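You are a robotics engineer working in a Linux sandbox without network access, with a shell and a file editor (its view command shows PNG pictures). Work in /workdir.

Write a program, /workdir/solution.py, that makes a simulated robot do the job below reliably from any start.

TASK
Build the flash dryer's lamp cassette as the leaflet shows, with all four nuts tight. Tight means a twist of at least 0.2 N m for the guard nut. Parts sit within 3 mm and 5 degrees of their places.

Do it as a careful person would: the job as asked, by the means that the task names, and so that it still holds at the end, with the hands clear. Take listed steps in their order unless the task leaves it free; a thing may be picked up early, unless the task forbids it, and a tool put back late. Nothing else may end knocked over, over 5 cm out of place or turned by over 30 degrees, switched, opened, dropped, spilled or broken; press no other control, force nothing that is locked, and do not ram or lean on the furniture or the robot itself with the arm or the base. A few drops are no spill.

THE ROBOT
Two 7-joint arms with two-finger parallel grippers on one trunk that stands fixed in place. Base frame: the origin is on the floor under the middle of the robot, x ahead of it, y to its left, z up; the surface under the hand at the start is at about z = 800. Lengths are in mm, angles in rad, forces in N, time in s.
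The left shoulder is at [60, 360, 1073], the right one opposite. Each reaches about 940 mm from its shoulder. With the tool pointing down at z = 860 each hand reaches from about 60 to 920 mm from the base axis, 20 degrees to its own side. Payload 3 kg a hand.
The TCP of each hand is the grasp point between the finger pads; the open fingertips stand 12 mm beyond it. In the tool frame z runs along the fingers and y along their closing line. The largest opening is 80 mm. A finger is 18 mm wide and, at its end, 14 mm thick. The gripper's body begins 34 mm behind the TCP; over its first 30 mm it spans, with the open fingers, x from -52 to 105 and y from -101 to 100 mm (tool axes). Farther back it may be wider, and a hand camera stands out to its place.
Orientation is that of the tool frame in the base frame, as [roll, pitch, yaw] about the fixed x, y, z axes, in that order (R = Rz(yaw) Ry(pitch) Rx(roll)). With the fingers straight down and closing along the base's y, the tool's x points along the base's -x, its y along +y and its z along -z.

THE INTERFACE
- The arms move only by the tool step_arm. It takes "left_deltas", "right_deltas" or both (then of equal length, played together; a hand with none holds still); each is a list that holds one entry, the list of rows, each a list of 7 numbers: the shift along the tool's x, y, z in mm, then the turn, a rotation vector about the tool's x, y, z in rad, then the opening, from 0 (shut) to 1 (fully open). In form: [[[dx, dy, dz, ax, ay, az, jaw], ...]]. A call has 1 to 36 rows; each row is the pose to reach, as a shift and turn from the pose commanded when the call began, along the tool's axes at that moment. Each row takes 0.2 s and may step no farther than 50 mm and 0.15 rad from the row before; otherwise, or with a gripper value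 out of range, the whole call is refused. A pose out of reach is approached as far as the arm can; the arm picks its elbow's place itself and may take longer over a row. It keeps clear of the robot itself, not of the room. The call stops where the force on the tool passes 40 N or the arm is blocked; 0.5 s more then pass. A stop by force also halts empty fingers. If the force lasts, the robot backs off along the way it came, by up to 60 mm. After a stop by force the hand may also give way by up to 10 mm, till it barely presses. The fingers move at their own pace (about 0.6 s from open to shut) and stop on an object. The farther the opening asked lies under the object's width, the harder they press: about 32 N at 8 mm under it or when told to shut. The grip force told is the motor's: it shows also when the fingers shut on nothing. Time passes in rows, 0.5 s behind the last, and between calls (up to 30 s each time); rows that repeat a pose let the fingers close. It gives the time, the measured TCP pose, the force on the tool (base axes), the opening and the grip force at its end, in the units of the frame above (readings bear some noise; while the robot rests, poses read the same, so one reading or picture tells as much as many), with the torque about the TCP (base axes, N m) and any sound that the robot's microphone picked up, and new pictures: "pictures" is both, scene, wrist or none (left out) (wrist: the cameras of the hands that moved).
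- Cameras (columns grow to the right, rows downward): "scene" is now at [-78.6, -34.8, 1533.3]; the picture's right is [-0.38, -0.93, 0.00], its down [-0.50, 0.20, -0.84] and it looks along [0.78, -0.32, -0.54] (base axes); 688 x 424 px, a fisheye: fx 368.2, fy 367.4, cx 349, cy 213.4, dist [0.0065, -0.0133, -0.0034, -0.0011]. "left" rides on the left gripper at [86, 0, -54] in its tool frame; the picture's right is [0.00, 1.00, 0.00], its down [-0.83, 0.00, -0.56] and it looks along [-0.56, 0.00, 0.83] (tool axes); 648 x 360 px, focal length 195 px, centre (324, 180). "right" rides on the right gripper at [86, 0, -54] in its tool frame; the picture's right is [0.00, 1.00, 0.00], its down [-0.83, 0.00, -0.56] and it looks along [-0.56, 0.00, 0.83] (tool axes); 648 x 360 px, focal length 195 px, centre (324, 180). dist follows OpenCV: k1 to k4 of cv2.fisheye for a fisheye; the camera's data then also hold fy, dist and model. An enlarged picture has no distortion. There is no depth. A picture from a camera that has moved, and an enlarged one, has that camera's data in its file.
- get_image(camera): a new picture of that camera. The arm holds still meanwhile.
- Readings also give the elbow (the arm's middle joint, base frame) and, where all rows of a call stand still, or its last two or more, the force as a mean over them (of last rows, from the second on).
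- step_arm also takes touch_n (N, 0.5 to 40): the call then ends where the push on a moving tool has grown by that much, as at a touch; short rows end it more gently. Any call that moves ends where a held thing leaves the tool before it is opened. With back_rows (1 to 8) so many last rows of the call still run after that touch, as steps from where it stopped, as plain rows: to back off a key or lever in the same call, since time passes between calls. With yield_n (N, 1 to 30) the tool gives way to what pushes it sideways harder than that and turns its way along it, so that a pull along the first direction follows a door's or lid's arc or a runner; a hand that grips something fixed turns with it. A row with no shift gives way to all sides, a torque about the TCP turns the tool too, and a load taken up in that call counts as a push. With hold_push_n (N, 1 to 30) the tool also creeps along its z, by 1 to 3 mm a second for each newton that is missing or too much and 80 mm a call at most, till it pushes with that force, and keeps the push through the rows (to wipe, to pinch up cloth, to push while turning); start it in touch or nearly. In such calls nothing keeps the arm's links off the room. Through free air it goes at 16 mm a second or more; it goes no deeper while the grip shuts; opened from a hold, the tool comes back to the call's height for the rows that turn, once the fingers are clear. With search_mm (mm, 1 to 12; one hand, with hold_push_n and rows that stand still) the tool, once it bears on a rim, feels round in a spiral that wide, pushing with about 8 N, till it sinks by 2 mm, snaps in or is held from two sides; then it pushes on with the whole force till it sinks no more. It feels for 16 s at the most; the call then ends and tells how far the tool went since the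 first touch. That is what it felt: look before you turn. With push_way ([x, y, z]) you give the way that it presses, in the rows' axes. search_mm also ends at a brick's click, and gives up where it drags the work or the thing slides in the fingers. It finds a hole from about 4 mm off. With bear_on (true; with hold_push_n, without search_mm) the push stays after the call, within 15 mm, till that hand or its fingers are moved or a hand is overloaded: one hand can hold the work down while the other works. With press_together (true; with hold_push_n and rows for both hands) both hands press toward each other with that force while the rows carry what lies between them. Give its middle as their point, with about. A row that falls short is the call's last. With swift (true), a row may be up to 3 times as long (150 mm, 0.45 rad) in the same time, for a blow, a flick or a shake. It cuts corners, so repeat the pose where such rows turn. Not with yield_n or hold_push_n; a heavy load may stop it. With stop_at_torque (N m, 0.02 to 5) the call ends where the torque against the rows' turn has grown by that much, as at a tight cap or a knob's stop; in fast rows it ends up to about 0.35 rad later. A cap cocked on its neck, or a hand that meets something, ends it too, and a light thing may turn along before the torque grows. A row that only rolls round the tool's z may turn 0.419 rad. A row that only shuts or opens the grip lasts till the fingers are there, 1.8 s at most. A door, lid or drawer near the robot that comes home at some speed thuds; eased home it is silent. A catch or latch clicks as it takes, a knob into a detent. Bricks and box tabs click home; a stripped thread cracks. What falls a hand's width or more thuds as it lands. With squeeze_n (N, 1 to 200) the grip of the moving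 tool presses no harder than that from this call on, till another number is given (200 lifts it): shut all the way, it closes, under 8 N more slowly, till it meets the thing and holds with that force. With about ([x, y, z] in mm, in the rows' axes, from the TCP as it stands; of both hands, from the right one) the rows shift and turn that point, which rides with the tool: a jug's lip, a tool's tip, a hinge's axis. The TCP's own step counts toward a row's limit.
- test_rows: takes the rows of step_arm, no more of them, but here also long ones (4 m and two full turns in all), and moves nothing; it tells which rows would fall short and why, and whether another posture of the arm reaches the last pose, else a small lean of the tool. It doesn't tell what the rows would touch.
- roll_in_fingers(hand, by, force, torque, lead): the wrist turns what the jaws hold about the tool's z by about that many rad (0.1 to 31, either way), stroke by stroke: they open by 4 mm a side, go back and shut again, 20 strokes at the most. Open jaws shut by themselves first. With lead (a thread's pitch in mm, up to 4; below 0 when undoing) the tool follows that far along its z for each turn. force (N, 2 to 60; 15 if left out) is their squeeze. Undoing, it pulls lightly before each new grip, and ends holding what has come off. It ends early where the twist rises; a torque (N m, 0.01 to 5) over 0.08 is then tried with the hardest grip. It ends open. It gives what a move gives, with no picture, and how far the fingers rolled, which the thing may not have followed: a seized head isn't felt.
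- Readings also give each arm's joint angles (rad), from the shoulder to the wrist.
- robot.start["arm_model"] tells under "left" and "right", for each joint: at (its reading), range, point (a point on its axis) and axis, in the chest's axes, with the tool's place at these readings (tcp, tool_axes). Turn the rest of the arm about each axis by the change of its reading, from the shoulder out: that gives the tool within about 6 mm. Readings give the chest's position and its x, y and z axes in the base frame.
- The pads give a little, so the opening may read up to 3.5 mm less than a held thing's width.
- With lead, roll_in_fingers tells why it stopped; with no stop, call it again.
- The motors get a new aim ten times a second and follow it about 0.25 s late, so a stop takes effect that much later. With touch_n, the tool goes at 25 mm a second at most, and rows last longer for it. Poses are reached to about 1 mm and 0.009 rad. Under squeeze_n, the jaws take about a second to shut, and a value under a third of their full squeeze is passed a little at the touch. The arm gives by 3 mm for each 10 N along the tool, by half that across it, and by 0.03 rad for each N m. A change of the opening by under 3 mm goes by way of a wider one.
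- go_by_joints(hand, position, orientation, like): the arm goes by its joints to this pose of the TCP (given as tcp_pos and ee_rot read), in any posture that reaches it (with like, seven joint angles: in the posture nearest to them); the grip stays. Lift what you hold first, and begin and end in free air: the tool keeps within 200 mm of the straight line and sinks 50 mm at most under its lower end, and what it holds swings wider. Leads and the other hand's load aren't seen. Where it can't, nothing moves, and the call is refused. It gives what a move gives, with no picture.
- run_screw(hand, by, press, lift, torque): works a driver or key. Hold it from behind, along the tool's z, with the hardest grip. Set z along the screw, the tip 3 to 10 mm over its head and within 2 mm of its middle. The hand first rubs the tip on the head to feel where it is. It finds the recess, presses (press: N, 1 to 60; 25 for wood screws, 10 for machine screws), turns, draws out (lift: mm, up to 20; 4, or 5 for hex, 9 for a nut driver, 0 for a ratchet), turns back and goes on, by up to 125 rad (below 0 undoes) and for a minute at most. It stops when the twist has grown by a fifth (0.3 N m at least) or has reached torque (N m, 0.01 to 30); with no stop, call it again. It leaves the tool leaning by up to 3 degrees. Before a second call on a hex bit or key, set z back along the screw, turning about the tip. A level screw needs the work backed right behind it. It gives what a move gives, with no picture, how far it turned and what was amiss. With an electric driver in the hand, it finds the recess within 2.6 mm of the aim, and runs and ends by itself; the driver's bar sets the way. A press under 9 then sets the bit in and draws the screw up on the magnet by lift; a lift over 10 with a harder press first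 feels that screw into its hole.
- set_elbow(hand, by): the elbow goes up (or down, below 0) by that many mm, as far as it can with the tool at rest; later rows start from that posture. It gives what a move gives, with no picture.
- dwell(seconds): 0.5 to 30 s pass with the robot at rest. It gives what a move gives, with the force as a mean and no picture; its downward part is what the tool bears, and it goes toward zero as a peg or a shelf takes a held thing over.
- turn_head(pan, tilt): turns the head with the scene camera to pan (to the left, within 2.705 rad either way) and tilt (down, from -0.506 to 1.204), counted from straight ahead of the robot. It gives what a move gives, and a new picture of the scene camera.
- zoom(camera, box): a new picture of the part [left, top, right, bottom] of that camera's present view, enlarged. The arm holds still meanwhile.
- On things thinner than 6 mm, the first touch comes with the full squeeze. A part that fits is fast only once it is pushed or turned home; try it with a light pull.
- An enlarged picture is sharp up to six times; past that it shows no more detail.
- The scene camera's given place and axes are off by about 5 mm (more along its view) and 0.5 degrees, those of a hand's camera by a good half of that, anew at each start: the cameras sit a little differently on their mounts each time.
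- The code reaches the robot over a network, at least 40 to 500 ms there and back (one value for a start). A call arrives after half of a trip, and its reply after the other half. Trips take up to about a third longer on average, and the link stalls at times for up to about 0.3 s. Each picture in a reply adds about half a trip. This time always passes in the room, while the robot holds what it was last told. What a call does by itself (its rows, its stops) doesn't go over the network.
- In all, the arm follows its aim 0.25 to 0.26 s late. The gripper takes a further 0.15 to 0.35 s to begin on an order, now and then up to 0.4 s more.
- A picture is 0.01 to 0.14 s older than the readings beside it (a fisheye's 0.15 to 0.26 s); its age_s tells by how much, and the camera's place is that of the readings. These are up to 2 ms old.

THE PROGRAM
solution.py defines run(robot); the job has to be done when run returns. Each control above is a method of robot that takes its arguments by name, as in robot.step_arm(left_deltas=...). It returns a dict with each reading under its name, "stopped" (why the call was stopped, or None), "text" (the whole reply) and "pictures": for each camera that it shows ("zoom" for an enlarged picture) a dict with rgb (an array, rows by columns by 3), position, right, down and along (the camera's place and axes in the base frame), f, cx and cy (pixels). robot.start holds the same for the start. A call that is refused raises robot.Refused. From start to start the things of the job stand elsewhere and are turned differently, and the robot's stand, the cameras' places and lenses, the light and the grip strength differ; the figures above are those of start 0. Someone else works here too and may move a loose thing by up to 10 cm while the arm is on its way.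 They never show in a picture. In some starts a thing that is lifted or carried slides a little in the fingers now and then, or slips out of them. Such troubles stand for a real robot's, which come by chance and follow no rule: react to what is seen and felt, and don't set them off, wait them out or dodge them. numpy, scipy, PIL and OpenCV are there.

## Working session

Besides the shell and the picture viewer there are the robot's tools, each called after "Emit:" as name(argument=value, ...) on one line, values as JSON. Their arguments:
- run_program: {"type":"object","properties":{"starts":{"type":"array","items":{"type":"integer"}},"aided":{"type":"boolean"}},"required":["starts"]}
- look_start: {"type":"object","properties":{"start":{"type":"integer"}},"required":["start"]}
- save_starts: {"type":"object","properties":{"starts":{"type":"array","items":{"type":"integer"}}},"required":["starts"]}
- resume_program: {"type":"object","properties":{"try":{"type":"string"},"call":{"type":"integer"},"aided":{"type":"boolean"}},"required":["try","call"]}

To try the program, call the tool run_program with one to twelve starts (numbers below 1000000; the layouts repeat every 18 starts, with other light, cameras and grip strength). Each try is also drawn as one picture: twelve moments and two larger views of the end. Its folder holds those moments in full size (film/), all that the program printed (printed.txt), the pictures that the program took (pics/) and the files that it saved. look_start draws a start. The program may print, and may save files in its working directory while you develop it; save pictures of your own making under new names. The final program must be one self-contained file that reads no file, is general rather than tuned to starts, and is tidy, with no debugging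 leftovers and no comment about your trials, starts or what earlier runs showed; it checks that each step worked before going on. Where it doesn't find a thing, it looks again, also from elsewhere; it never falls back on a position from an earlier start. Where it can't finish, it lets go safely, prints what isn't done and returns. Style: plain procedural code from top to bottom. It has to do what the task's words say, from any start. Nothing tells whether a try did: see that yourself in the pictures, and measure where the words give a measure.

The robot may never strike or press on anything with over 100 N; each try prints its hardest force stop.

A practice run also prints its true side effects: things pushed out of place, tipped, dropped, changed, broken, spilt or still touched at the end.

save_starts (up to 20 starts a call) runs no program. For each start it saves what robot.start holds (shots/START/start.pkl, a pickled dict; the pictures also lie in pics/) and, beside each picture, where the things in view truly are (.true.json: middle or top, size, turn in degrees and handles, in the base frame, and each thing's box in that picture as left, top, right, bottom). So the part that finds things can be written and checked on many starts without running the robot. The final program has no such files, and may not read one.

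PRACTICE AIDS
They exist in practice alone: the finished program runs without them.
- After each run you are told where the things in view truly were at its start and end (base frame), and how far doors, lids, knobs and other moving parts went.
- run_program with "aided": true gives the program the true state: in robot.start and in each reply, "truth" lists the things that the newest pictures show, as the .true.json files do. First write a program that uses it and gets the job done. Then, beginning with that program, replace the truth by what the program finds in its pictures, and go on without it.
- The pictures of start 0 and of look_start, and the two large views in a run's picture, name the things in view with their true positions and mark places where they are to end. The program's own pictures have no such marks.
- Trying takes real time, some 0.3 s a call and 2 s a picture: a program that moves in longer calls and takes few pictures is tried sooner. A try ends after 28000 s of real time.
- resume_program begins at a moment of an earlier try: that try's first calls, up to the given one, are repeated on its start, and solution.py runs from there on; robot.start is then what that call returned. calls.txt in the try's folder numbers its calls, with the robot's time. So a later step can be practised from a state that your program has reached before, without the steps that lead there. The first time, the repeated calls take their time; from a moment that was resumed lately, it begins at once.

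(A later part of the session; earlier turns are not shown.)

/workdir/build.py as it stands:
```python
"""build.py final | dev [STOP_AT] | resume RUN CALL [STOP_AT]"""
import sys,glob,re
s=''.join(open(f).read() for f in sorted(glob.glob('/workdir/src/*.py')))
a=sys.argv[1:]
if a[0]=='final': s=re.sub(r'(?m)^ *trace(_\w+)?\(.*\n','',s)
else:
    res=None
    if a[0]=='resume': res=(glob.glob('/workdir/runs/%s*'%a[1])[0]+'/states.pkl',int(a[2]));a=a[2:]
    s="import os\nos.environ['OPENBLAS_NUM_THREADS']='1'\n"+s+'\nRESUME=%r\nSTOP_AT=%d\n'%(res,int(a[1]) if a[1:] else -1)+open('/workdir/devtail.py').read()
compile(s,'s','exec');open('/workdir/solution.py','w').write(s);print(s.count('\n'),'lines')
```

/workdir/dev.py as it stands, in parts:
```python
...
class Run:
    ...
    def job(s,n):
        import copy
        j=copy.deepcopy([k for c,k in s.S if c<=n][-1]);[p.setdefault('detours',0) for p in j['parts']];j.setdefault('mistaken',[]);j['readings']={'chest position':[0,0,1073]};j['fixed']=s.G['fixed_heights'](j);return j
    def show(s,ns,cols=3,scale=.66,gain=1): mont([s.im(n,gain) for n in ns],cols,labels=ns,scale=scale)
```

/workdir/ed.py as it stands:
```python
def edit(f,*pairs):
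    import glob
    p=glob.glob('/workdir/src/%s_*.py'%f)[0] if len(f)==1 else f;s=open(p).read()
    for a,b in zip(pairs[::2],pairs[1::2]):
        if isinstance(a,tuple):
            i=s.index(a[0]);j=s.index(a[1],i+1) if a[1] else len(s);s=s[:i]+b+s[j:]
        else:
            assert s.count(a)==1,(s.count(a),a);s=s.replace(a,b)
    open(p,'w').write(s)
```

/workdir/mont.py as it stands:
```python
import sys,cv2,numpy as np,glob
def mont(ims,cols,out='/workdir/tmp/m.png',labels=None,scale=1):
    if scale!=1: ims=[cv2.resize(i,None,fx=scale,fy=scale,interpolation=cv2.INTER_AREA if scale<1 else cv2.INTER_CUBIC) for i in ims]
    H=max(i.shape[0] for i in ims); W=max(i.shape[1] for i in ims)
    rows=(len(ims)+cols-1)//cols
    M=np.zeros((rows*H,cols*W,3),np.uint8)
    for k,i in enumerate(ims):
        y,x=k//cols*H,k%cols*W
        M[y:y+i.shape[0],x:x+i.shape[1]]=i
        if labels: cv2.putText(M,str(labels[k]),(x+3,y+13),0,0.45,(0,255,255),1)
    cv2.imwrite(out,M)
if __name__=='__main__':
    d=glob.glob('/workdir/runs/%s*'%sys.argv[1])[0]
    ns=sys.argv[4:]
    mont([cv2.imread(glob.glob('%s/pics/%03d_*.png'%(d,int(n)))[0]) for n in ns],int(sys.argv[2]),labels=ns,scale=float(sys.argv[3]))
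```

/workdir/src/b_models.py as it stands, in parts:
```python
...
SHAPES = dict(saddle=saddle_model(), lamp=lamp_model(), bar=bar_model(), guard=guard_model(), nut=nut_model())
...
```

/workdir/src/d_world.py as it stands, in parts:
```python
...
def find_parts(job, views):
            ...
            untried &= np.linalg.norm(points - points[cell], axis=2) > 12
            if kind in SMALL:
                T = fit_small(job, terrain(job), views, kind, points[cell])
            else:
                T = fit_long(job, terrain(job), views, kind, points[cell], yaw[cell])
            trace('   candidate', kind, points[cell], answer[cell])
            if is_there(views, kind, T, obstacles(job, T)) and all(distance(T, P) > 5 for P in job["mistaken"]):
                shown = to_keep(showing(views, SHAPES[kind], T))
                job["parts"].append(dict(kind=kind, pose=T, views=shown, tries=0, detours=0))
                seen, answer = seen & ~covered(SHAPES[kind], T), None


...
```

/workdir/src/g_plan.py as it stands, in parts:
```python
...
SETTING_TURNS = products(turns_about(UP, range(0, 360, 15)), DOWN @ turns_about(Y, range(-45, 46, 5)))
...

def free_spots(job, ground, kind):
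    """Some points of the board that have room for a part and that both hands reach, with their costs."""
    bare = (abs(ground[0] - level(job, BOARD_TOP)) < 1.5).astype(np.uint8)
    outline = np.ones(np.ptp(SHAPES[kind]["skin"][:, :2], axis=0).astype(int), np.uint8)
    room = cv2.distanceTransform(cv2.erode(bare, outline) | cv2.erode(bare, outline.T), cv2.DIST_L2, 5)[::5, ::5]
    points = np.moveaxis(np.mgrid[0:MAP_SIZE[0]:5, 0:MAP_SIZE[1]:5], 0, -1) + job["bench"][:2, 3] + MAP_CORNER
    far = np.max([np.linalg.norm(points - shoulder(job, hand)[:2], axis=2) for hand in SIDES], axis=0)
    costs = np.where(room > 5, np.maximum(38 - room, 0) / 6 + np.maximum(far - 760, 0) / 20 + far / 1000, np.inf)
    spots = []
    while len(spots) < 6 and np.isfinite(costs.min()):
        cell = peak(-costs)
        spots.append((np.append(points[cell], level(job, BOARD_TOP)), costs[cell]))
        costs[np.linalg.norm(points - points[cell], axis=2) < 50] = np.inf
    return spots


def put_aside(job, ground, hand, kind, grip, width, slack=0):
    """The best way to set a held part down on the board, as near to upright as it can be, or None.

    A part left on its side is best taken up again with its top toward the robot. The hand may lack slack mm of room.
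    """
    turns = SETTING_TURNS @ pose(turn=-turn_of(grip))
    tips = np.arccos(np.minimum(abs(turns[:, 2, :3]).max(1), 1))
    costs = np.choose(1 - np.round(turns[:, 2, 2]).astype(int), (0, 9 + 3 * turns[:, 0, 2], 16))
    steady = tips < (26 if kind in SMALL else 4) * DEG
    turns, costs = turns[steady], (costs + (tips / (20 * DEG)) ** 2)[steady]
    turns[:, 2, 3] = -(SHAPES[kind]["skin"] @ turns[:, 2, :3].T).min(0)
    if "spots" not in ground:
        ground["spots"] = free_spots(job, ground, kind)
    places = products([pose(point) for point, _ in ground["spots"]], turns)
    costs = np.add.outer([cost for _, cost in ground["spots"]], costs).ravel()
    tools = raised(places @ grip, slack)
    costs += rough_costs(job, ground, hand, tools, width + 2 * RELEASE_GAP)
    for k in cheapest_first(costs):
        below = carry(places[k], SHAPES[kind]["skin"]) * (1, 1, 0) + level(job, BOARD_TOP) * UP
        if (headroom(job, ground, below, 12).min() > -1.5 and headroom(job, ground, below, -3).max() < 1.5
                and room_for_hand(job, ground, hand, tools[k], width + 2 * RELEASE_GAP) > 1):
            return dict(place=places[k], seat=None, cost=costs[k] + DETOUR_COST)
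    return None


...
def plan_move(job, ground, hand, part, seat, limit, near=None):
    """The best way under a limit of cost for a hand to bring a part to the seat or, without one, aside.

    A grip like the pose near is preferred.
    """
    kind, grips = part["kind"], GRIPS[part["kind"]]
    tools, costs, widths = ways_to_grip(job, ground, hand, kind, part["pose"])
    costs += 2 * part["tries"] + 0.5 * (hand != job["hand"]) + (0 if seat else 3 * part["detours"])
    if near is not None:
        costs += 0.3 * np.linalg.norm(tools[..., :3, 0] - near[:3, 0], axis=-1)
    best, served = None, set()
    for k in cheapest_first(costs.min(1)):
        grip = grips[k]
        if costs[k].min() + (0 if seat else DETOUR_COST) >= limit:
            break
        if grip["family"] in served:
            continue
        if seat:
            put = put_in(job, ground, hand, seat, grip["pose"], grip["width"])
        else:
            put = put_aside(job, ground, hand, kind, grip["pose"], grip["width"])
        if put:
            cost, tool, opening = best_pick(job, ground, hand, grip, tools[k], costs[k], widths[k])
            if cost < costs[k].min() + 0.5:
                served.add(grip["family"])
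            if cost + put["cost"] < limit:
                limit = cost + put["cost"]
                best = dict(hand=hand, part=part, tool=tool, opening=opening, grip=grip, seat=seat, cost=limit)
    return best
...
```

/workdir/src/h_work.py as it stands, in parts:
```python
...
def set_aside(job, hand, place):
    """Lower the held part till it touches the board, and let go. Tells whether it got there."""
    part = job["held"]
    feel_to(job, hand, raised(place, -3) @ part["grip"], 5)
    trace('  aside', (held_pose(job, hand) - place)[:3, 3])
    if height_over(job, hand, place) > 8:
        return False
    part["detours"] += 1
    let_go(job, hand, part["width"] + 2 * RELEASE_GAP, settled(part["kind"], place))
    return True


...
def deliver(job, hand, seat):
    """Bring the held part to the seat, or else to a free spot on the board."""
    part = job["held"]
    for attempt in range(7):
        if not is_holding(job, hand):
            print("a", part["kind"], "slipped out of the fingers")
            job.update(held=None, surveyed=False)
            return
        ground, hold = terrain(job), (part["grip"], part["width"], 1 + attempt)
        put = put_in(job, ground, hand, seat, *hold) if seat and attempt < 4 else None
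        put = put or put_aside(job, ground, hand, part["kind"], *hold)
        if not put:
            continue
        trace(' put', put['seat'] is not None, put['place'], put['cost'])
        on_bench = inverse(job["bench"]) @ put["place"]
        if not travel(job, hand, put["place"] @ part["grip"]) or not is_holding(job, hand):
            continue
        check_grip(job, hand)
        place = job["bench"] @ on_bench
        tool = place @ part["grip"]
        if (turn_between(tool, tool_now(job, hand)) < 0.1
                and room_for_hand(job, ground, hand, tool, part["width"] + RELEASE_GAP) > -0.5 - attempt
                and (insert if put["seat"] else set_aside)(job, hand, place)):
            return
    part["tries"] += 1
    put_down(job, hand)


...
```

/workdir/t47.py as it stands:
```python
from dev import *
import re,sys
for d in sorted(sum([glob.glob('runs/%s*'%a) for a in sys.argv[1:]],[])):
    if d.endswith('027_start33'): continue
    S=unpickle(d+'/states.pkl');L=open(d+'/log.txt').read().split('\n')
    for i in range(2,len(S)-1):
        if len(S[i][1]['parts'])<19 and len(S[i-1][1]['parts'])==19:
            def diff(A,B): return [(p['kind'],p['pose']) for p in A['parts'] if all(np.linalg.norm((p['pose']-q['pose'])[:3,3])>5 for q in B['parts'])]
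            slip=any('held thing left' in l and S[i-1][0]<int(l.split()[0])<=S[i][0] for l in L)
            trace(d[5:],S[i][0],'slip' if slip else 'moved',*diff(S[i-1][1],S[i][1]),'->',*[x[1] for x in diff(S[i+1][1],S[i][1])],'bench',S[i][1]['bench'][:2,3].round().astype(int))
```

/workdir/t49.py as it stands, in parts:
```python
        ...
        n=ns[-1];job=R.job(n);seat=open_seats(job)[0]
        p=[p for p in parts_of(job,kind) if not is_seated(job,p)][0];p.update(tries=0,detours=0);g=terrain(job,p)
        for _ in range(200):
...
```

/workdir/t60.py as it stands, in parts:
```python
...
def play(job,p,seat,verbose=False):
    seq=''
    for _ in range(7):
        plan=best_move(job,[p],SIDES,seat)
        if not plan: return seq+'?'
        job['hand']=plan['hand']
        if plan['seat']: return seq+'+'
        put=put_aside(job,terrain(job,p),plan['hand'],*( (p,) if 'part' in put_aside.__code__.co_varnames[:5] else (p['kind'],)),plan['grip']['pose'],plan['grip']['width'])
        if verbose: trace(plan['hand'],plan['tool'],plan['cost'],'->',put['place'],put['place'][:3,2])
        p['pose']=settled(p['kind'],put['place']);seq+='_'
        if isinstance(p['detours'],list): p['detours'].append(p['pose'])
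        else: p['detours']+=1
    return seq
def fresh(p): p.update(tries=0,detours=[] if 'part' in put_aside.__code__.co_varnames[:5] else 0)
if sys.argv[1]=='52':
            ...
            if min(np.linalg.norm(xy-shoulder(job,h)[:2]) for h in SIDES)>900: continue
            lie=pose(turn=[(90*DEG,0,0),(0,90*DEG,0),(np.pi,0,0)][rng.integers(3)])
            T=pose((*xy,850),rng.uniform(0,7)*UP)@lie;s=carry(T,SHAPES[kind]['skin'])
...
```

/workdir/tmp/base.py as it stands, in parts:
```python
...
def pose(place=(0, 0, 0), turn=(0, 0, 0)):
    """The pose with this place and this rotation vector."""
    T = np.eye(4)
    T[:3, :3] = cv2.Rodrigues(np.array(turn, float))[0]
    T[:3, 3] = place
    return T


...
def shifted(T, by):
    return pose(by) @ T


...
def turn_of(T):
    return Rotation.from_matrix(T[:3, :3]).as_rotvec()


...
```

```bash
cd /workdir && grep -n "detours\|put_aside\|free_spots" src/*.py && python3 - <<'E'
from ed import edit
edit('d','tries=0, detours=0','tries=0, detours=[]')
edit('h','''    part["detours"] += 1
''','''    part["detours"].append(place[:2, 3])
''','put_aside(job, ground, hand, part["kind"], *hold)','put_aside(job, ground, hand, part, *hold)')
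edit('g',
'''def free_spots(job, ground, kind):
    """Some points of the board that have room for a part and that both hands reach, with their costs."""
''','''def free_spots(job, ground, part):
    """Some points of the board that have room for a part and that both hands reach, with their costs.

    Where the part has been set down before, it costs more.
    """
''',
'''np.ptp(SHAPES[kind]["skin"][:, :2], axis=0).astype(int), np.uint8)''','''np.ptp(SHAPES[part["kind"]]["skin"][:, :2], axis=0).astype(int), np.uint8)''',
'''    spots = []
    while len(spots)''','''    costs += sum(2 * (np.linalg.norm(points - place, axis=2) < 45) for place in part["detours"])
    spots = []
    while len(spots)''',
'''def put_aside(job, ground, hand, kind, grip, width, slack=0):''','''def put_aside(job, ground, hand, part, grip, width, slack=0):''',
'''    turns = SETTING_TURNS @ pose(turn=-turn_of(grip))
''','''    kind, delay = part["kind"], 4 * len(part["detours"])
    turns = SETTING_TURNS @ pose(turn=-turn_of(grip))
''',
'''(0, 9 + 3 * turns[:, 0, 2], 16))''','''(0, 9 + 3 * turns[:, 0, 2] + delay, 16 + delay))''',
'''free_spots(job, ground, kind)
    places''','''free_spots(job, ground, part)
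    places''',
'''3 * part["detours"])''','''3 * len(part["detours"]))''',
'''put_aside(job, ground, hand, kind, grip["pose"]''','''put_aside(job, ground, hand, part, grip["pose"]''')
edit('/workdir/dev.py',"[p.setdefault('detours',0) for p in j['parts']]","[p.update(detours=[]) for p in j['parts'] if not isinstance(p.get('detours'),list)]")
edit('/workdir/t60.py',"p['detours'].append(p['pose'])","p['detours'].append(p['pose'][:2,3]);p['pose']=shifted(p['pose'],(*np.random.normal(0,1,2),0))")
edit('/workdir/t49.py',"detours=0","detours=[]")
E
python3 t60.py 52; (timeout 500 python3 t60.py 1 50 saddle > tmp/o1.txt & timeout 500 python3 t60.py 1 50 nut > tmp/o2.txt; wait); cat tmp/o1.txt tmp/o2.txt
```

```text
src/d_world.py:281:                job["parts"].append(dict(kind=kind, pose=T, views=shown, tries=0, detours=0))
src/g_plan.py:59:def free_spots(job, ground, kind):
src/g_plan.py:75:def put_aside(job, ground, hand, kind, grip, width, slack=0):
src/g_plan.py:87:        ground["spots"] = free_spots(job, ground, kind)
src/g_plan.py:153:    costs += 2 * part["tries"] + 0.5 * (hand != job["hand"]) + (0 if seat else 3 * part["detours"])
src/g_plan.py:166:            put = put_aside(job, ground, hand, kind, grip["pose"], grip["width"])
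src/h_work.py:110:    part["detours"] += 1
src/h_work.py:183:        put = put or put_aside(job, ground, hand, part["kind"], *hold)
(((605.32 94.79 811.43) 0.71) ((605.32 144.79 811.43) 0.74) ((655.32 84.79 811.43) 0.74) ((655.32 134.79 811.43) 1.48) ((605.32 194.79 811.43) 1.67) ((655.32 184.79 811.43) 3.16))
left <876.9 56.1 818.8 y-24.8 t155.4> 16.64 -> <605.3 94.8 823.4 y-90.0 t90.0> (-1.00 -0.00 -0.00)
left <600.8 94.0 829.6 y168.0 t145.0> 14.56 -> <605.3 144.8 826.1 y-75.0 t20.0> (-0.09 0.33 0.94)
__+ 5.28215479850769
(((609.75 95.71 811.43) 0.71) ((604.75 150.71 811.43) 0.75) ((649.75 125.71 811.43) 0.96) ((659.75 75.71 811.43) 1.74) ((604.75 200.71 811.43) 1.87) ((649.75 175.71 811.43) 2.63))
left <610.1 95.5 828.4 y90.6 t180.0> 11.71 -> <609.7 95.7 821.4 y90.0 t90.0> (-1.00 0.00 -0.00)
left <606.0 98.3 827.5 y156.0 t150.0> 15.30 -> <609.7 140.7 826.1 y-75.0 t20.0> (-0.09 0.33 0.94)
__+ 9.70225214958191
saddle {'__+': 27, '_+': 22, '?': 1} 180
nut {'__+': 23, '_+': 26, '?': 1} 80
```

```bash
cd /workdir && sed -i 's/^            lie=pose(turn=\[(90\*DEG,0,0),(0,90\*DEG,0),(np.pi,0,0)\]\[rng.integers(3)\])/            lie=pose(turn=[(90*DEG,0,0),(0,90*DEG,0),(np.pi,0,0),(0,0,0)][rng.integers(4) if kind in SMALL else 3])/' t60.py && (timeout 560 python3 t60.py 2 120 saddle > tmp/o1.txt & timeout 560 python3 t60.py 2 80 nut lamp bar guard > tmp/o2.txt; wait); cat tmp/o1.txt tmp/o2.txt
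```

```text
saddle {'_+': 35, '+': 25, '__+': 60} 383
nut {'_+': 34, '__+': 17, '+': 22, '?': 7} 84
lamp {'+': 74, '_+': 3, '?': 3} 62
bar {'+': 72, '?': 8} 21
guard {'+': 80} 19
```

```bash
cd /workdir; python3 build.py dev
```

```text
2080 lines
```

Emit:
run_program(starts=[70,59,60,61,84,76,69])

```text
start 70: the program ran to its end; ended at 1413 s after 870 calls; force stops 0; side effects: none; picture: runs/032_start70/film.png
truly, at the start (base frame, mm): lamp saddle middle [594.0, 334.0, 812.0], turned -157.0 degrees; lamp saddle middle [634.0, 217.0, 824.0], turned 26.0 degrees; lamp saddle middle [521.0, -119.0, 824.0], turned 153.0 degrees; lamp saddle middle [678.0, 290.0, 824.0], turned 110.0 degrees; lamp saddle middle [670.0, 350.0, 812.0], turned 100.0 degrees; lamp saddle middle [852.0, -5.0, 824.0], turned 76.0 degrees; lamp saddle middle [730.0, 332.0, 812.0], turned 70.0 degrees; lamp saddle middle [881.0, 55.0, 810.0], turned -132.0 degrees; quartz lamp middle [716.0, 180.0, 829.0], turned -90.0 degrees; quartz lamp middle [754.0, 180.0, 829.0], turned -90.0 degrees; quartz lamp middle [950.0, 244.0, 806.0], turned 109.0 degrees; quartz lamp middle [830.0, 180.0, 829.0], turned -90.0 degrees; keeper bar middle [547.0, 180.0, 825.0], turned -90.0 degrees; keeper bar middle [547.0, -340.0, 825.0], turned -90.0 degrees; lamp guard middle [745.0, -340.0, 822.0], turned -90.0 degrees; guard nut middle [497.0, 21.0, 808.0], turned 28.0 degrees
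truly, at the end (base frame, mm): lamp saddle middle [655.0, -168.0, 832.0], turned -90.0 degrees; lamp saddle middle [732.0, 7.0, 832.0], turned 90.0 degrees; lamp saddle middle [618.0, 8.0, 832.0], turned -90.0 degrees; lamp saddle middle [656.0, 8.0, 832.0], turned 90.0 degrees; lamp saddle middle [694.0, 8.0, 832.0], turned 90.0 degrees; lamp saddle middle [731.0, -169.0, 832.0], turned 90.0 degrees; lamp saddle middle [693.0, -168.0, 832.0], turned 90.0 degrees; lamp saddle middle [617.0, -168.0, 832.0], turned -90.0 degrees; quartz lamp middle [655.0, -80.0, 838.0], turned -90.0 degrees; quartz lamp middle [694.0, -81.0, 838.0], turned -90.0 degrees; quartz lamp middle [618.0, -81.0, 838.0], turned 90.0 degrees; quartz lamp middle [732.0, -81.0, 838.0], turned -90.0 degrees; keeper bar middle [674.0, 8.0, 849.0], turned 0.0 degrees; keeper bar middle [674.0, -168.0, 849.0], turned 180.0 degrees; lamp guard middle [674.0, -80.0, 864.0], turned -90.0 degrees; guard nut middle [586.0, -168.0, 870.0], turned -43.0 degrees
a lamp slipped out of the fingers
4 of 4 nuts are tight

start 59: the program ran to its end; ended at 1607 s after 875 calls; force stops 1, the hardest at 40 N; side effects: none; picture: runs/032_start59/film.png
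truly, at the start (base frame, mm): lamp saddle middle [722.0, 283.0, 812.0], turned 39.0 degrees; lamp saddle middle [662.0, 248.0, 824.0], turned -11.0 degrees; lamp saddle middle [881.0, -83.0, 810.0], turned 160.0 degrees; lamp saddle middle [483.0, 241.0, 812.0], turned 115.0 degrees; lamp saddle middle [597.0, 53.0, 824.0], turned -174.0 degrees; lamp saddle middle [500.0, -3.0, 818.0], turned 122.0 degrees; lamp saddle middle [584.0, 286.0, 810.0], turned 121.0 degrees; lamp saddle middle [815.0, -144.0, 824.0], turned 13.0 degrees; quartz lamp middle [716.0, 130.0, 829.0], turned -90.0 degrees; quartz lamp middle [754.0, 130.0, 829.0], turned -90.0 degrees; quartz lamp middle [792.0, 130.0, 829.0], turned -90.0 degrees; quartz lamp middle [627.0, 235.0, 818.0], turned -87.0 degrees; keeper bar middle [547.0, 130.0, 825.0], turned -90.0 degrees; keeper bar middle [547.0, -390.0, 825.0], turned -90.0 degrees; lamp guard middle [745.0, -390.0, 822.0], turned -90.0 degrees; guard nut middle [872.0, -235.0, 812.0], turned 85.0 degrees
truly, at the end (base frame, mm): lamp saddle middle [618.0, -42.0, 832.0], turned 90.0 degrees; lamp saddle middle [731.0, -218.0, 832.0], turned -90.0 degrees; lamp saddle middle [617.0, -218.0, 832.0], turned 90.0 degrees; lamp saddle middle [693.0, -218.0, 832.0], turned -90.0 degrees; lamp saddle middle [732.0, -42.0, 832.0], turned 90.0 degrees; lamp saddle middle [655.0, -42.0, 832.0], turned 90.0 degrees; lamp saddle middle [655.0, -218.0, 832.0], turned -90.0 degrees; lamp saddle middle [694.0, -42.0, 832.0], turned -90.0 degrees; quartz lamp middle [732.0, -130.0, 838.0], turned -90.0 degrees; quartz lamp middle [694.0, -130.0, 838.0], turned -90.0 degrees; quartz lamp middle [655.0, -130.0, 838.0], turned -90.0 degrees; quartz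 lamp middle [618.0, -130.0, 838.0], turned -90.0 degrees; keeper bar middle [675.0, -42.0, 849.0], turned 180.0 degrees; keeper bar middle [675.0, -218.0, 849.0], turned -180.0 degrees; lamp guard middle [674.0, -130.0, 864.0], turned -90.0 degrees; guard nut middle [587.0, -42.0, 870.0], turned 171.0 degrees
a bar slipped out of the fingers
a nut slipped out of the fingers
4 of 4 nuts are tight

start 60: the program ran to its end; ended at 1197 s after 781 calls; force stops 0; side effects: none; picture: runs/032_start60/film.png
truly, at the start (base frame, mm): lamp saddle middle [690.0, 410.0, 812.0], turned -21.0 degrees; lamp saddle middle [684.0, 175.0, 824.0], turned 10.0 degrees; lamp saddle middle [536.0, -38.0, 824.0], turned -47.0 degrees; lamp saddle middle [592.0, 383.0, 812.0], turned -158.0 degrees; lamp saddle middle [540.0, 93.0, 824.0], turned -160.0 degrees; lamp saddle middle [721.0, 359.0, 824.0], turned 152.0 degrees; lamp saddle middle [600.0, 301.0, 824.0], turned 82.0 degrees; lamp saddle middle [853.0, 93.0, 824.0], turned 145.0 degrees; quartz lamp middle [716.0, 230.0, 829.0], turned -90.0 degrees; quartz lamp middle [754.0, 230.0, 829.0], turned -90.0 degrees; quartz lamp middle [792.0, 230.0, 829.0], turned -90.0 degrees; quartz lamp middle [830.0, 230.0, 829.0], turned -90.0 degrees; keeper bar middle [547.0, 230.0, 825.0], turned -90.0 degrees; keeper bar middle [547.0, -290.0, 825.0], turned -90.0 degrees; lamp guard middle [745.0, -290.0, 822.0], turned -90.0 degrees; guard nut middle [825.0, -24.0, 820.0], turned 179.0 degrees
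truly, at the end (base frame, mm): lamp saddle middle [656.0, 58.0, 832.0], turned 90.0 degrees; lamp saddle middle [618.0, -118.0, 832.0], turned 90.0 degrees; lamp saddle middle [693.0, -118.0, 832.0], turned 89.0 degrees; lamp saddle middle [694.0, 58.0, 832.0], turned -90.0 degrees; lamp saddle middle [731.0, -118.0, 832.0], turned -91.0 degrees; lamp saddle middle [618.0, 58.0, 832.0], turned -90.0 degrees; lamp saddle middle [732.0, 58.0, 832.0], turned 90.0 degrees; lamp saddle middle [656.0, -118.0, 832.0], turned -90.0 degrees; quartz lamp middle [731.0, -30.0, 838.0], turned -90.0 degrees; quartz lamp middle [655.0, -31.0, 838.0], turned -90.0 degrees; quartz lamp middle [618.0, -31.0, 838.0], turned -90.0 degrees; quartz lamp middle [694.0, -31.0, 838.0], turned -90.0 degrees; keeper bar middle [675.0, 58.0, 849.0], turned 0.0 degrees; keeper bar middle [675.0, -118.0, 849.0], turned 0.0 degrees; lamp guard middle [675.0, -29.0, 864.0], turned -90.0 degrees; guard nut middle [763.0, -118.0, 870.0], turned 79.0 degrees
4 of 4 nuts are tight

start 61: the program ran to its end; ended at 1468 s after 874 calls; force stops 0; side effects: none; picture: runs/032_start61/film.png
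truly, at the start (base frame, mm): lamp saddle middle [661.0, 125.0, 824.0], turned 7.0 degrees; lamp saddle middle [498.0, 176.0, 812.0], turned -91.0 degrees; lamp saddle middle [664.0, 355.0, 824.0], turned -155.0 degrees; lamp saddle middle [886.0, -56.0, 812.0], turned 90.0 degrees; lamp saddle middle [759.0, 117.0, 824.0], turned 90.0 degrees; lamp saddle middle [870.0, 237.0, 818.0], turned 49.0 degrees; lamp saddle middle [872.0, -3.0, 812.0], turned 36.0 degrees; lamp saddle middle [571.0, 388.0, 812.0], turned 179.0 degrees; quartz lamp middle [716.0, 230.0, 829.0], turned -90.0 degrees; quartz lamp middle [811.0, -8.0, 818.0], turned 95.0 degrees; quartz lamp middle [792.0, 230.0, 829.0], turned -90.0 degrees; quartz lamp middle [830.0, 230.0, 829.0], turned -90.0 degrees; keeper bar middle [547.0, 230.0, 825.0], turned -90.0 degrees; keeper bar middle [547.0, -290.0, 825.0], turned -90.0 degrees; lamp guard middle [761.0, -319.0, 822.0], turned -17.0 degrees; guard nut middle [496.0, -265.0, 808.0], turned 27.0 degrees
truly, at the end (base frame, mm): lamp saddle middle [694.0, 57.0, 832.0], turned 90.0 degrees; lamp saddle middle [656.0, 57.0, 832.0], turned -90.0 degrees; lamp saddle middle [732.0, 57.0, 832.0], turned -90.0 degrees; lamp saddle middle [618.0, -119.0, 832.0], turned -90.0 degrees; lamp saddle middle [618.0, 57.0, 832.0], turned -90.0 degrees; lamp saddle middle [694.0, -119.0, 832.0], turned 90.0 degrees; lamp saddle middle [656.0, -119.0, 832.0], turned -90.0 degrees; lamp saddle middle [732.0, -119.0, 832.0], turned 90.0 degrees; quartz lamp middle [732.0, -32.0, 838.0], turned -90.0 degrees; quartz lamp middle [618.0, -32.0, 838.0], turned 90.0 degrees; quartz lamp middle [694.0, -32.0, 838.0], turned -90.0 degrees; quartz lamp middle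 [656.0, -31.0, 838.0], turned -90.0 degrees; keeper bar middle [674.0, 56.0, 849.0], turned 0.0 degrees; keeper bar middle [675.0, -119.0, 849.0], turned 0.0 degrees; lamp guard middle [675.0, -31.0, 864.0], turned 91.0 degrees; guard nut middle [763.0, 57.0, 870.0], turned 159.0 degrees
a nut slipped out of the fingers
a nut slipped out of the fingers
4 of 4 nuts are tight

start 84: the program ran to its end; ended at 1481 s after 877 calls; force stops 0; side effects: none; picture: runs/032_start84/film.png
truly, at the start (base frame, mm): lamp saddle middle [537.0, 201.0, 812.0], turned 96.0 degrees; lamp saddle middle [903.0, 175.0, 824.0], turned 36.0 degrees; lamp saddle middle [879.0, -16.0, 824.0], turned -93.0 degrees; lamp saddle middle [711.0, 213.0, 824.0], turned -145.0 degrees; lamp saddle middle [837.0, 381.0, 810.0], turned 105.0 degrees; lamp saddle middle [541.0, 301.0, 810.0], turned -161.0 degrees; lamp saddle middle [577.0, 40.0, 824.0], turned -9.0 degrees; lamp saddle middle [638.0, 358.0, 824.0], turned -168.0 degrees; quartz lamp middle [766.0, 230.0, 829.0], turned -90.0 degrees; quartz lamp middle [804.0, 230.0, 829.0], turned -90.0 degrees; quartz lamp middle [842.0, 230.0, 829.0], turned -90.0 degrees; quartz lamp middle [957.0, 310.0, 807.0], turned -60.0 degrees; keeper bar middle [597.0, 230.0, 825.0], turned -90.0 degrees; keeper bar middle [597.0, -290.0, 825.0], turned -90.0 degrees; lamp guard middle [818.0, -321.0, 822.0], turned -88.0 degrees; guard nut middle [621.0, -457.0, 808.0], turned -110.0 degrees
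truly, at the end (base frame, mm): lamp saddle middle [743.0, -117.0, 832.0], turned -90.0 degrees; lamp saddle middle [667.0, 59.0, 832.0], turned 90.0 degrees; lamp saddle middle [780.0, -117.0, 832.0], turned -90.0 degrees; lamp saddle middle [781.0, 59.0, 832.0], turned -90.0 degrees; lamp saddle middle [705.0, -117.0, 832.0], turned -90.0 degrees; lamp saddle middle [667.0, -117.0, 832.0], turned -90.0 degrees; lamp saddle middle [705.0, 59.0, 832.0], turned 90.0 degrees; lamp saddle middle [743.0, 59.0, 832.0], turned -90.0 degrees; quartz lamp middle [780.0, -29.0, 838.0], turned -90.0 degrees; quartz lamp middle [743.0, -30.0, 838.0], turned -90.0 degrees; quartz lamp middle [704.0, -30.0, 838.0], turned -90.0 degrees; quartz lamp middle [666.0, -29.0, 838.0], turned -90.0 degrees; keeper bar middle [723.0, 59.0, 849.0], turned 0.0 degrees; keeper bar middle [723.0, -117.0, 849.0], turned -180.0 degrees; lamp guard middle [724.0, -28.0, 864.0], turned -90.0 degrees; guard nut middle [636.0, -117.0, 870.0], turned -56.0 degrees
4 of 4 nuts are tight

start 76: the program ran to its end; ended at 1803 s after 913 calls; force stops 1, the hardest at 40 N; side effects: none; picture: runs/032_start76/film.png
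truly, at the start (base frame, mm): lamp saddle middle [602.0, -35.0, 824.0], turned -177.0 degrees; lamp saddle middle [905.0, 91.0, 812.0], turned -59.0 degrees; lamp saddle middle [871.0, 171.0, 812.0], turned 150.0 degrees; lamp saddle middle [627.0, 103.0, 824.0], turned 40.0 degrees; lamp saddle middle [502.0, 191.0, 818.0], turned 123.0 degrees; lamp saddle middle [536.0, -179.0, 824.0], turned 179.0 degrees; lamp saddle middle [705.0, 78.0, 824.0], turned -123.0 degrees; lamp saddle middle [670.0, 34.0, 824.0], turned -155.0 degrees; quartz lamp middle [652.0, 236.0, 807.0], turned 3.0 degrees; quartz lamp middle [754.0, 80.0, 829.0], turned -90.0 degrees; quartz lamp middle [792.0, 80.0, 829.0], turned -90.0 degrees; quartz lamp middle [867.0, -98.0, 806.0], turned 91.0 degrees; keeper bar middle [547.0, 80.0, 825.0], turned -90.0 degrees; keeper bar middle [547.0, -440.0, 825.0], turned -90.0 degrees; lamp guard middle [745.0, -440.0, 822.0], turned -90.0 degrees; guard nut middle [583.0, -438.0, 820.0], turned -1.0 degrees
truly, at the end (base frame, mm): lamp saddle middle [618.0, -92.0, 832.0], turned 90.0 degrees; lamp saddle middle [617.0, -268.0, 832.0], turned 90.0 degrees; lamp saddle middle [655.0, -268.0, 832.0], turned -90.0 degrees; lamp saddle middle [731.0, -92.0, 832.0], turned -90.0 degrees; lamp saddle middle [694.0, -268.0, 832.0], turned 90.0 degrees; lamp saddle middle [731.0, -268.0, 832.0], turned 90.0 degrees; lamp saddle middle [656.0, -92.0, 832.0], turned 89.0 degrees; lamp saddle middle [693.0, -92.0, 832.0], turned 90.0 degrees; quartz lamp middle [655.0, -181.0, 838.0], turned -90.0 degrees; quartz lamp middle [731.0, -179.0, 838.0], turned -90.0 degrees; quartz lamp middle [693.0, -181.0, 838.0], turned -90.0 degrees; quartz lamp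 middle [618.0, -180.0, 838.0], turned 90.0 degrees; keeper bar middle [675.0, -92.0, 849.0], turned 180.0 degrees; keeper bar middle [675.0, -268.0, 849.0], turned 180.0 degrees; lamp guard middle [674.0, -180.0, 864.0], turned -90.0 degrees; guard nut middle [586.0, -268.0, 870.0], turned 34.0 degrees
a saddle slipped out of the fingers
4 of 4 nuts are tight

start 69: the program ran to its end; ended at 1368 s after 821 calls; force stops 0; side effects: none; picture: runs/032_start69/film.png
truly, at the start (base frame, mm): lamp saddle middle [812.0, 61.0, 824.0], turned -157.0 degrees; lamp saddle middle [583.0, 348.0, 824.0], turned -168.0 degrees; lamp saddle middle [682.0, 134.0, 824.0], turned -80.0 degrees; lamp saddle middle [601.0, 301.0, 824.0], turned 0.0 degrees; lamp saddle middle [623.0, 137.0, 824.0], turned -98.0 degrees; lamp saddle middle [657.0, 382.0, 812.0], turned -13.0 degrees; lamp saddle middle [522.0, -33.0, 824.0], turned -135.0 degrees; lamp saddle middle [708.0, 398.0, 812.0], turned 62.0 degrees; quartz lamp middle [716.0, 230.0, 829.0], turned -90.0 degrees; quartz lamp middle [754.0, 230.0, 829.0], turned -90.0 degrees; quartz lamp middle [792.0, 230.0, 829.0], turned -90.0 degrees; quartz lamp middle [895.0, 257.0, 806.0], turned 95.0 degrees; keeper bar middle [547.0, 230.0, 825.0], turned -90.0 degrees; keeper bar middle [547.0, -290.0, 825.0], turned -90.0 degrees; lamp guard middle [745.0, -290.0, 822.0], turned -90.0 degrees; guard nut middle [500.0, -132.0, 808.0], turned 12.0 degrees
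truly, at the end (base frame, mm): lamp saddle middle [619.0, -119.0, 832.0], turned 90.0 degrees; lamp saddle middle [657.0, -119.0, 832.0], turned -90.0 degrees; lamp saddle middle [733.0, -119.0, 832.0], turned -90.0 degrees; lamp saddle middle [733.0, 57.0, 832.0], turned 90.0 degrees; lamp saddle middle [695.0, -119.0, 832.0], turned -90.0 degrees; lamp saddle middle [619.0, 57.0, 832.0], turned 90.0 degrees; lamp saddle middle [695.0, 57.0, 832.0], turned -90.0 degrees; lamp saddle middle [657.0, 57.0, 832.0], turned 90.0 degrees; quartz lamp middle [695.0, -32.0, 838.0], turned -90.0 degrees; quartz lamp middle [657.0, -32.0, 838.0], turned -90.0 degrees; quartz lamp middle [733.0, -32.0, 838.0], turned -90.0 degrees; quartz lamp middle [619.0, -31.0, 838.0], turned 90.0 degrees; keeper bar middle [676.0, 57.0, 849.0], turned 0.0 degrees; keeper bar middle [676.0, -118.0, 849.0], turned 180.0 degrees; lamp guard middle [676.0, -31.0, 864.0], turned -90.0 degrees; guard nut middle [764.0, 57.0, 870.0], turned -27.0 degrees
a saddle slipped out of the fingers
a bar slipped out of the fingers
a bar slipped out of the fingers
4 of 4 nuts are tight
```

```bash
cd /workdir && python3 audit.py 032 | cut -c1-240 | grep -v "out of reach\|creep"; python3 t47.py 032 | cut -c1-200
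```

```text
== runs/032_start59 875 1605 STATE 0 open; real 2660 cpu 97 mem 426 ['a bar slipped out of the fingers', 'a nut slipped out of the fingers', '4 of 4 nuts are tight']
    s+ s+ s+ S+ S_s+ s+ S_S_s+ s_s_s+ L+ L+ L+ L+ b+ b+b+ g+ n+ n+ n+ n_n_n+N+ tttt
     405 stopped in row 15 (right hand): the held thing left the tool; the commanded pose is now the measured one
     491 the right tool went since the first touch: [-0.9, 0.2, 0.9] stopped in row 2 (right hand): the force on the tool passed its limit 
     587 stopped in row 12 (right hand): the held thing left the tool; the commanded pose is now the measured one
   twists [['0.18', '0.40', '0.39'], ['0.48', '0.48'], ['0.28', '0.33', '0.37'], ['0.39', '0.52', '0.47'], ['0.31', '0.30', '0.43'], ['0.48', '0.53', '0.68'], ['0.33', '0.26', '0.42'], ['-0.01', '0.50', '0.57']]
== runs/032_start60 781 1196 STATE 0 open; real 2264 cpu 67 mem 408 ['4 of 4 nuts are tight']
    S+ S+ S+ S+ S+ S+ S_S+ S_S+ L+ L+ L+ L+ B+ B+ g+ n+ n+ n+ n_n+ tttt
   twists [['0.10', '0.39', '0.47'], ['0.32', '0.38', '0.32'], ['0.19', '0.36', '0.41'], ['0.24', '0.48', '0.35'], ['0.24', '0.33', '0.49'], ['0.41', '0.52', '0.43'], ['0.25', '0.26', '0.44'], ['0.17', '0.40', '0.42']]
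== runs/032_start61 874 1467 STATE 0 open; real 2717 cpu 89 mem 397 ['a nut slipped out of the fingers', 'a nut slipped out of the fingers', '4 of 4 nuts are tight']
    S+ S+ S+ S_S+ S+ S+ s_s+ s_s_s_s_s+ L+ L+ L+ l+ B+ B+ g+ N+N+ n+n+ n+ n+ tttt
     96 the left tool went since the first touch: [-1.4, -0.2, 0.0]
     475 stopped in row 7 (left hand): the held thing left the tool; the commanded pose is now the measured one
     521 stopped in row 9 (right hand): the held thing left the tool; the commanded pose is now the measured one
     575 the right tool went since the first touch: [0.9, 0.2, -0.1]
   twists [['0.28', '0.32', '0.39'], ['0.38', '0.39', '0.40'], ['0.16', '0.34', '0.25'], ['0.40', '0.41', '0.34'], ['0.34', '0.36', '0.47'], ['0.37', '0.50', '0.47'], ['0.17', '0.39', '0.41'], ['0.38', '0.37', '0.48']]
== runs/032_start69 821 1366 STATE 0 open; real 2461 cpu 73 mem 414 ['a saddle slipped out of the fingers', 'a bar slipped out of the fingers', 'a bar slipped out of the fingers', '4 of 4 nuts are tight']
    S+ S+ S+ S+ s+s_s+ s+ S+ S+ L+ L+ L+ L+ B+B+ B+b+ g+ N+ n+ n++ n+ tttt
     130 stopped in row 22 (right hand): the held thing left the tool; the commanded pose is now the measured one
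     341 stopped in row 13 (left hand): the held thing left the tool; the commanded pose is now the measured one
     378 stopped in row 12 (left hand): the held thing left the tool; the commanded pose is now the measured one
   twists [['0.24', '0.38', '0.34'], ['0.38', '0.46', '0.44'], ['0.37', '0.29', '0.46'], ['0.50', '0.39', '0.27'], ['0.28', '0.44', '0.38'], ['0.43', '0.49', '0.41'], ['0.25', '0.36', '0.37'], ['0.27', '0.28', '0.16']]
== runs/032_start70 870 1412 STATE 0 open; real 2377 cpu 88 mem 398 ['a lamp slipped out of the fingers', '4 of 4 nuts are tight']
    S+ S+ S+ S+ S+ S_s+ S__S+ S_S_S+ L+ L+ L+ >L_>L_L+ B+ b+ g+ N+ N+ n+ n_n+ tttt
     356 stopped in row 8 (left hand): the held thing left the tool; the commanded pose is now the measured one
   twists [['0.30', '0.26', '0.41'], ['0.34', '0.35', '0.23'], ['0.34', '0.43', '0.33'], ['-0.09', '0.47', '0.60'], ['0.27', '0.30', '0.43'], ['0.55', '0.53'], ['0.32', '0.35', '0.52'], ['0.40', '0.50', '0.48']]
== runs/032_start76 913 1799 STATE 0 open; real 2901 cpu 107 mem 463 ['a saddle slipped out of the fingers', '4 of 4 nuts are tight']
    s+ s+ s+ s+ s+ s+ S_s+ S_s+ l+ L+ L+ >>>>>L_LL+ b+ b+ g+ n+ n+ n+ n_n+ tttt
     207 stopped in row 12 (left hand): the held thing left the tool; the commanded pose is now the measured one
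     416 stopped in row 1 (left hand): the force on the tool passed its limit at 40 N (the readings are from after the stop); the commanded
   twists [['0.41', '0.28', '0.35'], ['0.34', '0.55', '0.47'], ['0.24', '0.29', '0.51'], ['0.44', '0.35', '0.47'], ['0.27', '0.30', '0.46'], ['0.21', '0.45', '0.48'], ['0.34', '0.40', '0.39'], ['0.41', '0.47', '0.50']]
== runs/032_start84 877 1479 STATE 0 open; real 2788 cpu 85 mem 411 ['4 of 4 nuts are tight']
    S+ S+ S+ S+ S+ s+ S_S+ S_S+ L+ L+ L+ L_L+ B+ b+ g+ N+ n+ n+ n+ tttt
   twists [['0.30', '0.33', '0.23'], ['0.08', '0.09', '0.01'], ['0.31', '0.26', '0.18'], ['0.29', '0.26', '0.21'], ['0.32', '0.27', '0.25'], ['0.37', '0.26', '0.20'], ['0.39', '0.28', '0.30'], ['0.20', '0.29', '0.24'], ['0.23', '0.30', '0.1
032_start59 405 slip (bar <546.7 -389.9 824.9 y89.9 t0.0>) -> <608.9 -302.4 824.9 y38.7 t0.0> bench (675 -130)
032_start59 587 slip (nut <606.7 95.1 819.9 y6.7 t0.0>) -> <600.0 32.7 820.6 y0.3 t4.3> bench (674 -130)
032_start61 475 slip (nut <497.3 -265.5 807.9 y0.0 t2.7>) -> <496.8 -263.8 807.9 y-0.0 t2.4> bench (675 -30)
032_start61 521 slip (nut <599.2 -464.5 808.0 y0.2 t3.6>) -> <600.7 -448.2 808.1 y0.3 t3.4> bench (676 -30)
032_start69 130 slip (saddle <682.0 133.3 824.1 y100.7 t0.8>) -> <729.5 -107.7 834.7 y-83.3 t60.6> bench (675 -31)
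032_start69 341 slip (bar <547.4 229.7 824.9 y89.8 t0.0>) -> <600.5 171.5 817.0 y129.1 t0.0> bench (675 -30)
032_start69 378 slip (bar <546.9 -289.8 824.9 y90.0 t0.0>) -> <582.5 -244.2 817.0 y112.2 t0.0> bench (675 -30)
032_start70 356 slip (lamp <942.3 241.8 806.2 y109.2 t0.0>) -> <958.9 252.7 806.2 y111.6 t0.0> bench (674 -80)
032_start76 207 slip (saddle <904.5 90.6 812.1 y121.7 t1.3>) -> <836.2 66.6 824.1 y116.8 t1.6> bench (676 -181)
```

```bash
cd /workdir && ./lg 032_start59 478 500; echo; ./lg 032_start76 395 432; echo; grep "TIGHTEN\|stroke True\|twists" runs/032_start84/log.txt | cut -c1-150
```

```text
478 871  put True <763.4 -42.6 869.9 y129.9 t0.0> 0.01
480 880   travel right <763.3 -42.4 900.5 y-50.1 t180.0> q (0.07 1.03 0.62 1.05 -0.56 1.21 -1.63) (363 -292 1177)
482 880   grip <0.2 0.0 6.4 y180.0 t180.0> -> <-0.7 0.3 6.8 y-180.0 t179.8> (0.73 0.68 0.58)
485 882   grip <-0.7 0.3 6.8 y-180.0 t179.8> -> <-1.1 0.3 7.1 y-180.0 t178.6> (0.74 0.69 0.59)
487 886     ! step_arm touch 2 
487 886   nut off (0.20 -0.32 5.66) (1.20 -0.20 -0.70)
488 887     ! step_arm touch 2 
489 888   pull (0.00 -0.60 7.20) (-0.20 0.30 0.10)
490 890     ! step_arm touch 3 
491 900     ! step_arm the right tool went since the first touch: [-0.9, 0.2, 0.9] stopped in row 2 (right hand): the force on the tool passed its limit at 40 N (the read
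492 903   nut off (0.01 0.40 6.27) (-1.40 -0.70 3.80)
493 904     ! step_arm touch 3 
494 906     ! step_arm touch 2 
494 906   pull (-0.10 0.10 0.00) (-0.40 0.20 -0.10)
497 909 STATE 3 open; real 1418 cpu 84 mem 426
497 909 PLAN right nut <641.7 -558.9 808.4 y0.1 t3.2> <641.4 -558.7 814.9 y-149.9 t176.8> 40.00 True 0.02
498 914   travel right <641.4 -558.7 914.9 y-149.9 t176.8> q (-0.49 0.36 0.17 2.01 -0.12 0.73 -0.77) (234 -436 1340)
500 917   travel right <642.6 -560.2 869.9 y-149.9 t176.8> q (-0.52 0.47 0.19 2.00 -0.18 0.62 -0.73) (252 -452 1318)

396 891   travel left <869.1 224.0 869.8 y88.4 t171.0> q (0.08 1.11 0.15 0.88 -0.07 1.02 -1.42) (376 322 1138)
397 891  replan (<869.1 223.9 815.4 y88.3 t171.0> <-93.7 0.0 17.8 y180.0 t175.0> 17.00 False 20.34)
399 896     ! step_arm touch 5 
399 896   at part (-1.34 0.64 0.37) (0.90 0.50 0.30)
401 898   holding 9.00 10 19.70 (-0.40 0.60 3.10)
402 900  put False <665.1 69.9 818.0 y-75.0 t0.0> 5.77
403 905   travel left <640.6 161.3 844.4 y105.0 t175.0> q (0.16 0.51 0.17 2.01 -0.01 0.58 -0.99) (279 314 1308)
405 905   grip <-93.4 0.0 17.8 y180.0 t175.0> -> <-94.7 -0.3 19.8 y-179.8 t174.2> (0.66 0.56 0.57)
406 908     ! step_arm touch 4 
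406 908   aside (0.79 -0.18 -0.30)
409 911 STATE 8 open; real 1303 cpu 86 mem 463
409 911 PLAN left lamp <661.4 69.7 818.0 y-74.9 t0.0> <661.4 69.7 825.0 y105.1 t180.0> 27.00 True 2.16
410 915   travel left <661.4 69.7 925.0 y105.1 t180.0> q (0.30 0.52 0.16 1.73 -0.10 0.90 -0.79) (274 280 1307)
412 918   travel left <661.3 69.6 869.8 y105.1 t180.0> q (0.31 0.60 0.15 1.75 -0.12 0.80 -0.78) (291 271 1286)
413 918  replan (<661.6 69.7 825.0 y105.1 t180.0> <-0.0 0.0 7.0 y180.0 t180.0> 27.00 True 2.16)
415 923   at part (0.21 0.85 -0.68) (-0.70 0.10 2.10)
416 924     ! step_arm stopped in row 1 (left hand): the force on the tool passed its limit at 40 N (the readings are from after the stop); the commanded pose is now the 
416 924   holding 18.50 13 0.10 (-1.50 -0.70 1.40)
419 928 STATE 8 open; real 1323 cpu 87 mem 463
420 934   travel left <380.0 640.0 1080.0 y180.0 t180.0> q (-0.35 -0.40 -0.34 2.44 -0.15 1.09 -0.59) (1.10 368 1392)
428 936 STATE 8 open; real 1340 cpu 88 mem 463
428 936 PLAN left lamp <661.6 69.7 818.0 y-74.9 t0.0> <661.6 69.7 825.0 y105.1 t180.0> 27.00 True 4.66
429 946   travel left <661.6 69.7 925.0 y105.1 t180.0> q (0.01 0.57 0.50 1.72 -0.33 0.93 -0.65) (290 317 1299)
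431 949   travel left <661.0 69.2 869.8 y105.1 t180.0> q (0.04 0.66 0.46 1.73 -0.38 0.84 -0.63) (308 312 1274)
432 949  replan (<661.0 69.3 825.0 y105.1 t180.0> <-0.0 0.0 7.0 y180.0 t180.0> 27.00 True 4.16)

520 848 TIGHTEN right <636.0 58.6 882.2 y50.0 t180.0> 5.06
560 933   stroke True 1.21 <636.2 58.5 875.8 y-19.6 t179.7> (-0.02 -0.03 0.03) (-1.50 -2.60 1.60) 14.30
576 952   twists (0.06 0.02 -0.02 -0.07 -0.10 -0.01 0.21 0.19 0.23 0.30 0.33 0.23)
576 952   stroke True 0.83 <636.7 58.3 876.8 y1.9 t179.6> (0.07 -0.05 0.23) (2.10 -0.90 0.60) 22.90
597 976   twists (0.20 0.18 0.15 0.12 0.07 0.04 -0.02 -0.10 -0.15 0.27 0.23 0.21 0.14 0.20 0.08 0.09 0.01)
602 981   stroke True 0.02 <637.0 59.1 876.0 y48.8 t179.9> (0.05 -0.03 0.14) (0.40 1.80 0.60) 18.60
619 999   twists (0.27 0.22 0.12 0.08 0.07 -0.01 -0.02 -0.03 -0.12 0.16 0.31 0.26 0.18)
619 999   stroke True 0.90 <637.0 58.6 876.1 y-1.6 t179.8> (-0.11 0.06 0.18) (1.30 -3.20 0.70) 23.50
621 1002 TIGHTEN right <812.5 -117.5 882.2 y30.0 t180.0> 5.06
661 1083   stroke True 0.63 <811.7 -118.0 875.6 y-6.8 t179.9> (-0.13 -0.07 -0.13) (0.30 2.10 -0.10) 18.10
680 1103   twists (0.16 0.23 0.08 0.12 0.06 0.12 0.04 -0.04 -0.08 -0.13 0.21 0.28 0.29 0.26 0.21)
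680 1103   stroke True 1.04 <810.9 -117.5 875.4 y-30.0 t179.8> (-0.14 0.10 0.21) (0.00 0.20 0.30) 22.30
699 1124   twists (0.20 0.25 0.25 0.18 0.15 0.16 0.08 0.03 -0.07 -0.03 -0.05 -0.14 0.32 0.27 0.25)
699 1124   stroke True 1.04 <811.4 -117.2 877.4 y-30.0 t179.9> (0.10 -0.09 0.25) (-1.00 -0.30 0.10) 22.90
701 1128 TIGHTEN right <635.9 -117.3 882.2 y30.0 t180.0> 5.06
741 1210   stroke True 0.34 <637.1 -117.2 877.4 y10.6 t180.0> (0.01 -0.04 0.10) (0.30 0.80 1.70) 18.30
751 1221   twists (-0.06 -0.09 0.26 0.37 0.26 0.20)
751 1221   stroke True 0.40 <635.3 -117.5 876.3 y6.1 t180.0> (0.15 -0.03 0.20) (-0.40 -0.20 1.00) 23.00
762 1233   twists (-0.05 -0.05 -0.08 0.18 0.39 0.28 0.30)
762 1233   stroke True 0.48 <635.3 -117.3 876.4 y1.9 t180.0> (-0.02 -0.02 0.30) (-1.40 0.50 -0.40) 22.90
764 1236 TIGHTEN left <811.3 57.8 883.6 y-130.0 t170.0> 2.44
846 1446   stroke True 0.18 <811.7 58.5 877.7 y-140.2 t170.2> (-0.02 -0.03 -0.06) (0.10 0.10 0.70) 15.10
855 1456   twists (-0.07 -0.11 0.20 0.29 0.24)
855 1456   stroke True 0.34 <810.8 58.0 877.8 y-149.8 t170.1> (0.09 0.05 0.24) (0.60 0.60 -0.70) 22.90
866 1468   twists (0.06 0.00 -0.02 -0.15 0.23 0.30 0.15)
866 1468   stroke True 0.49 <811.5 58.8 876.5 y-158.0 t170.2> (0.15 -0.02 0.15) (1.70 -0.20 0.30) 23.00
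```

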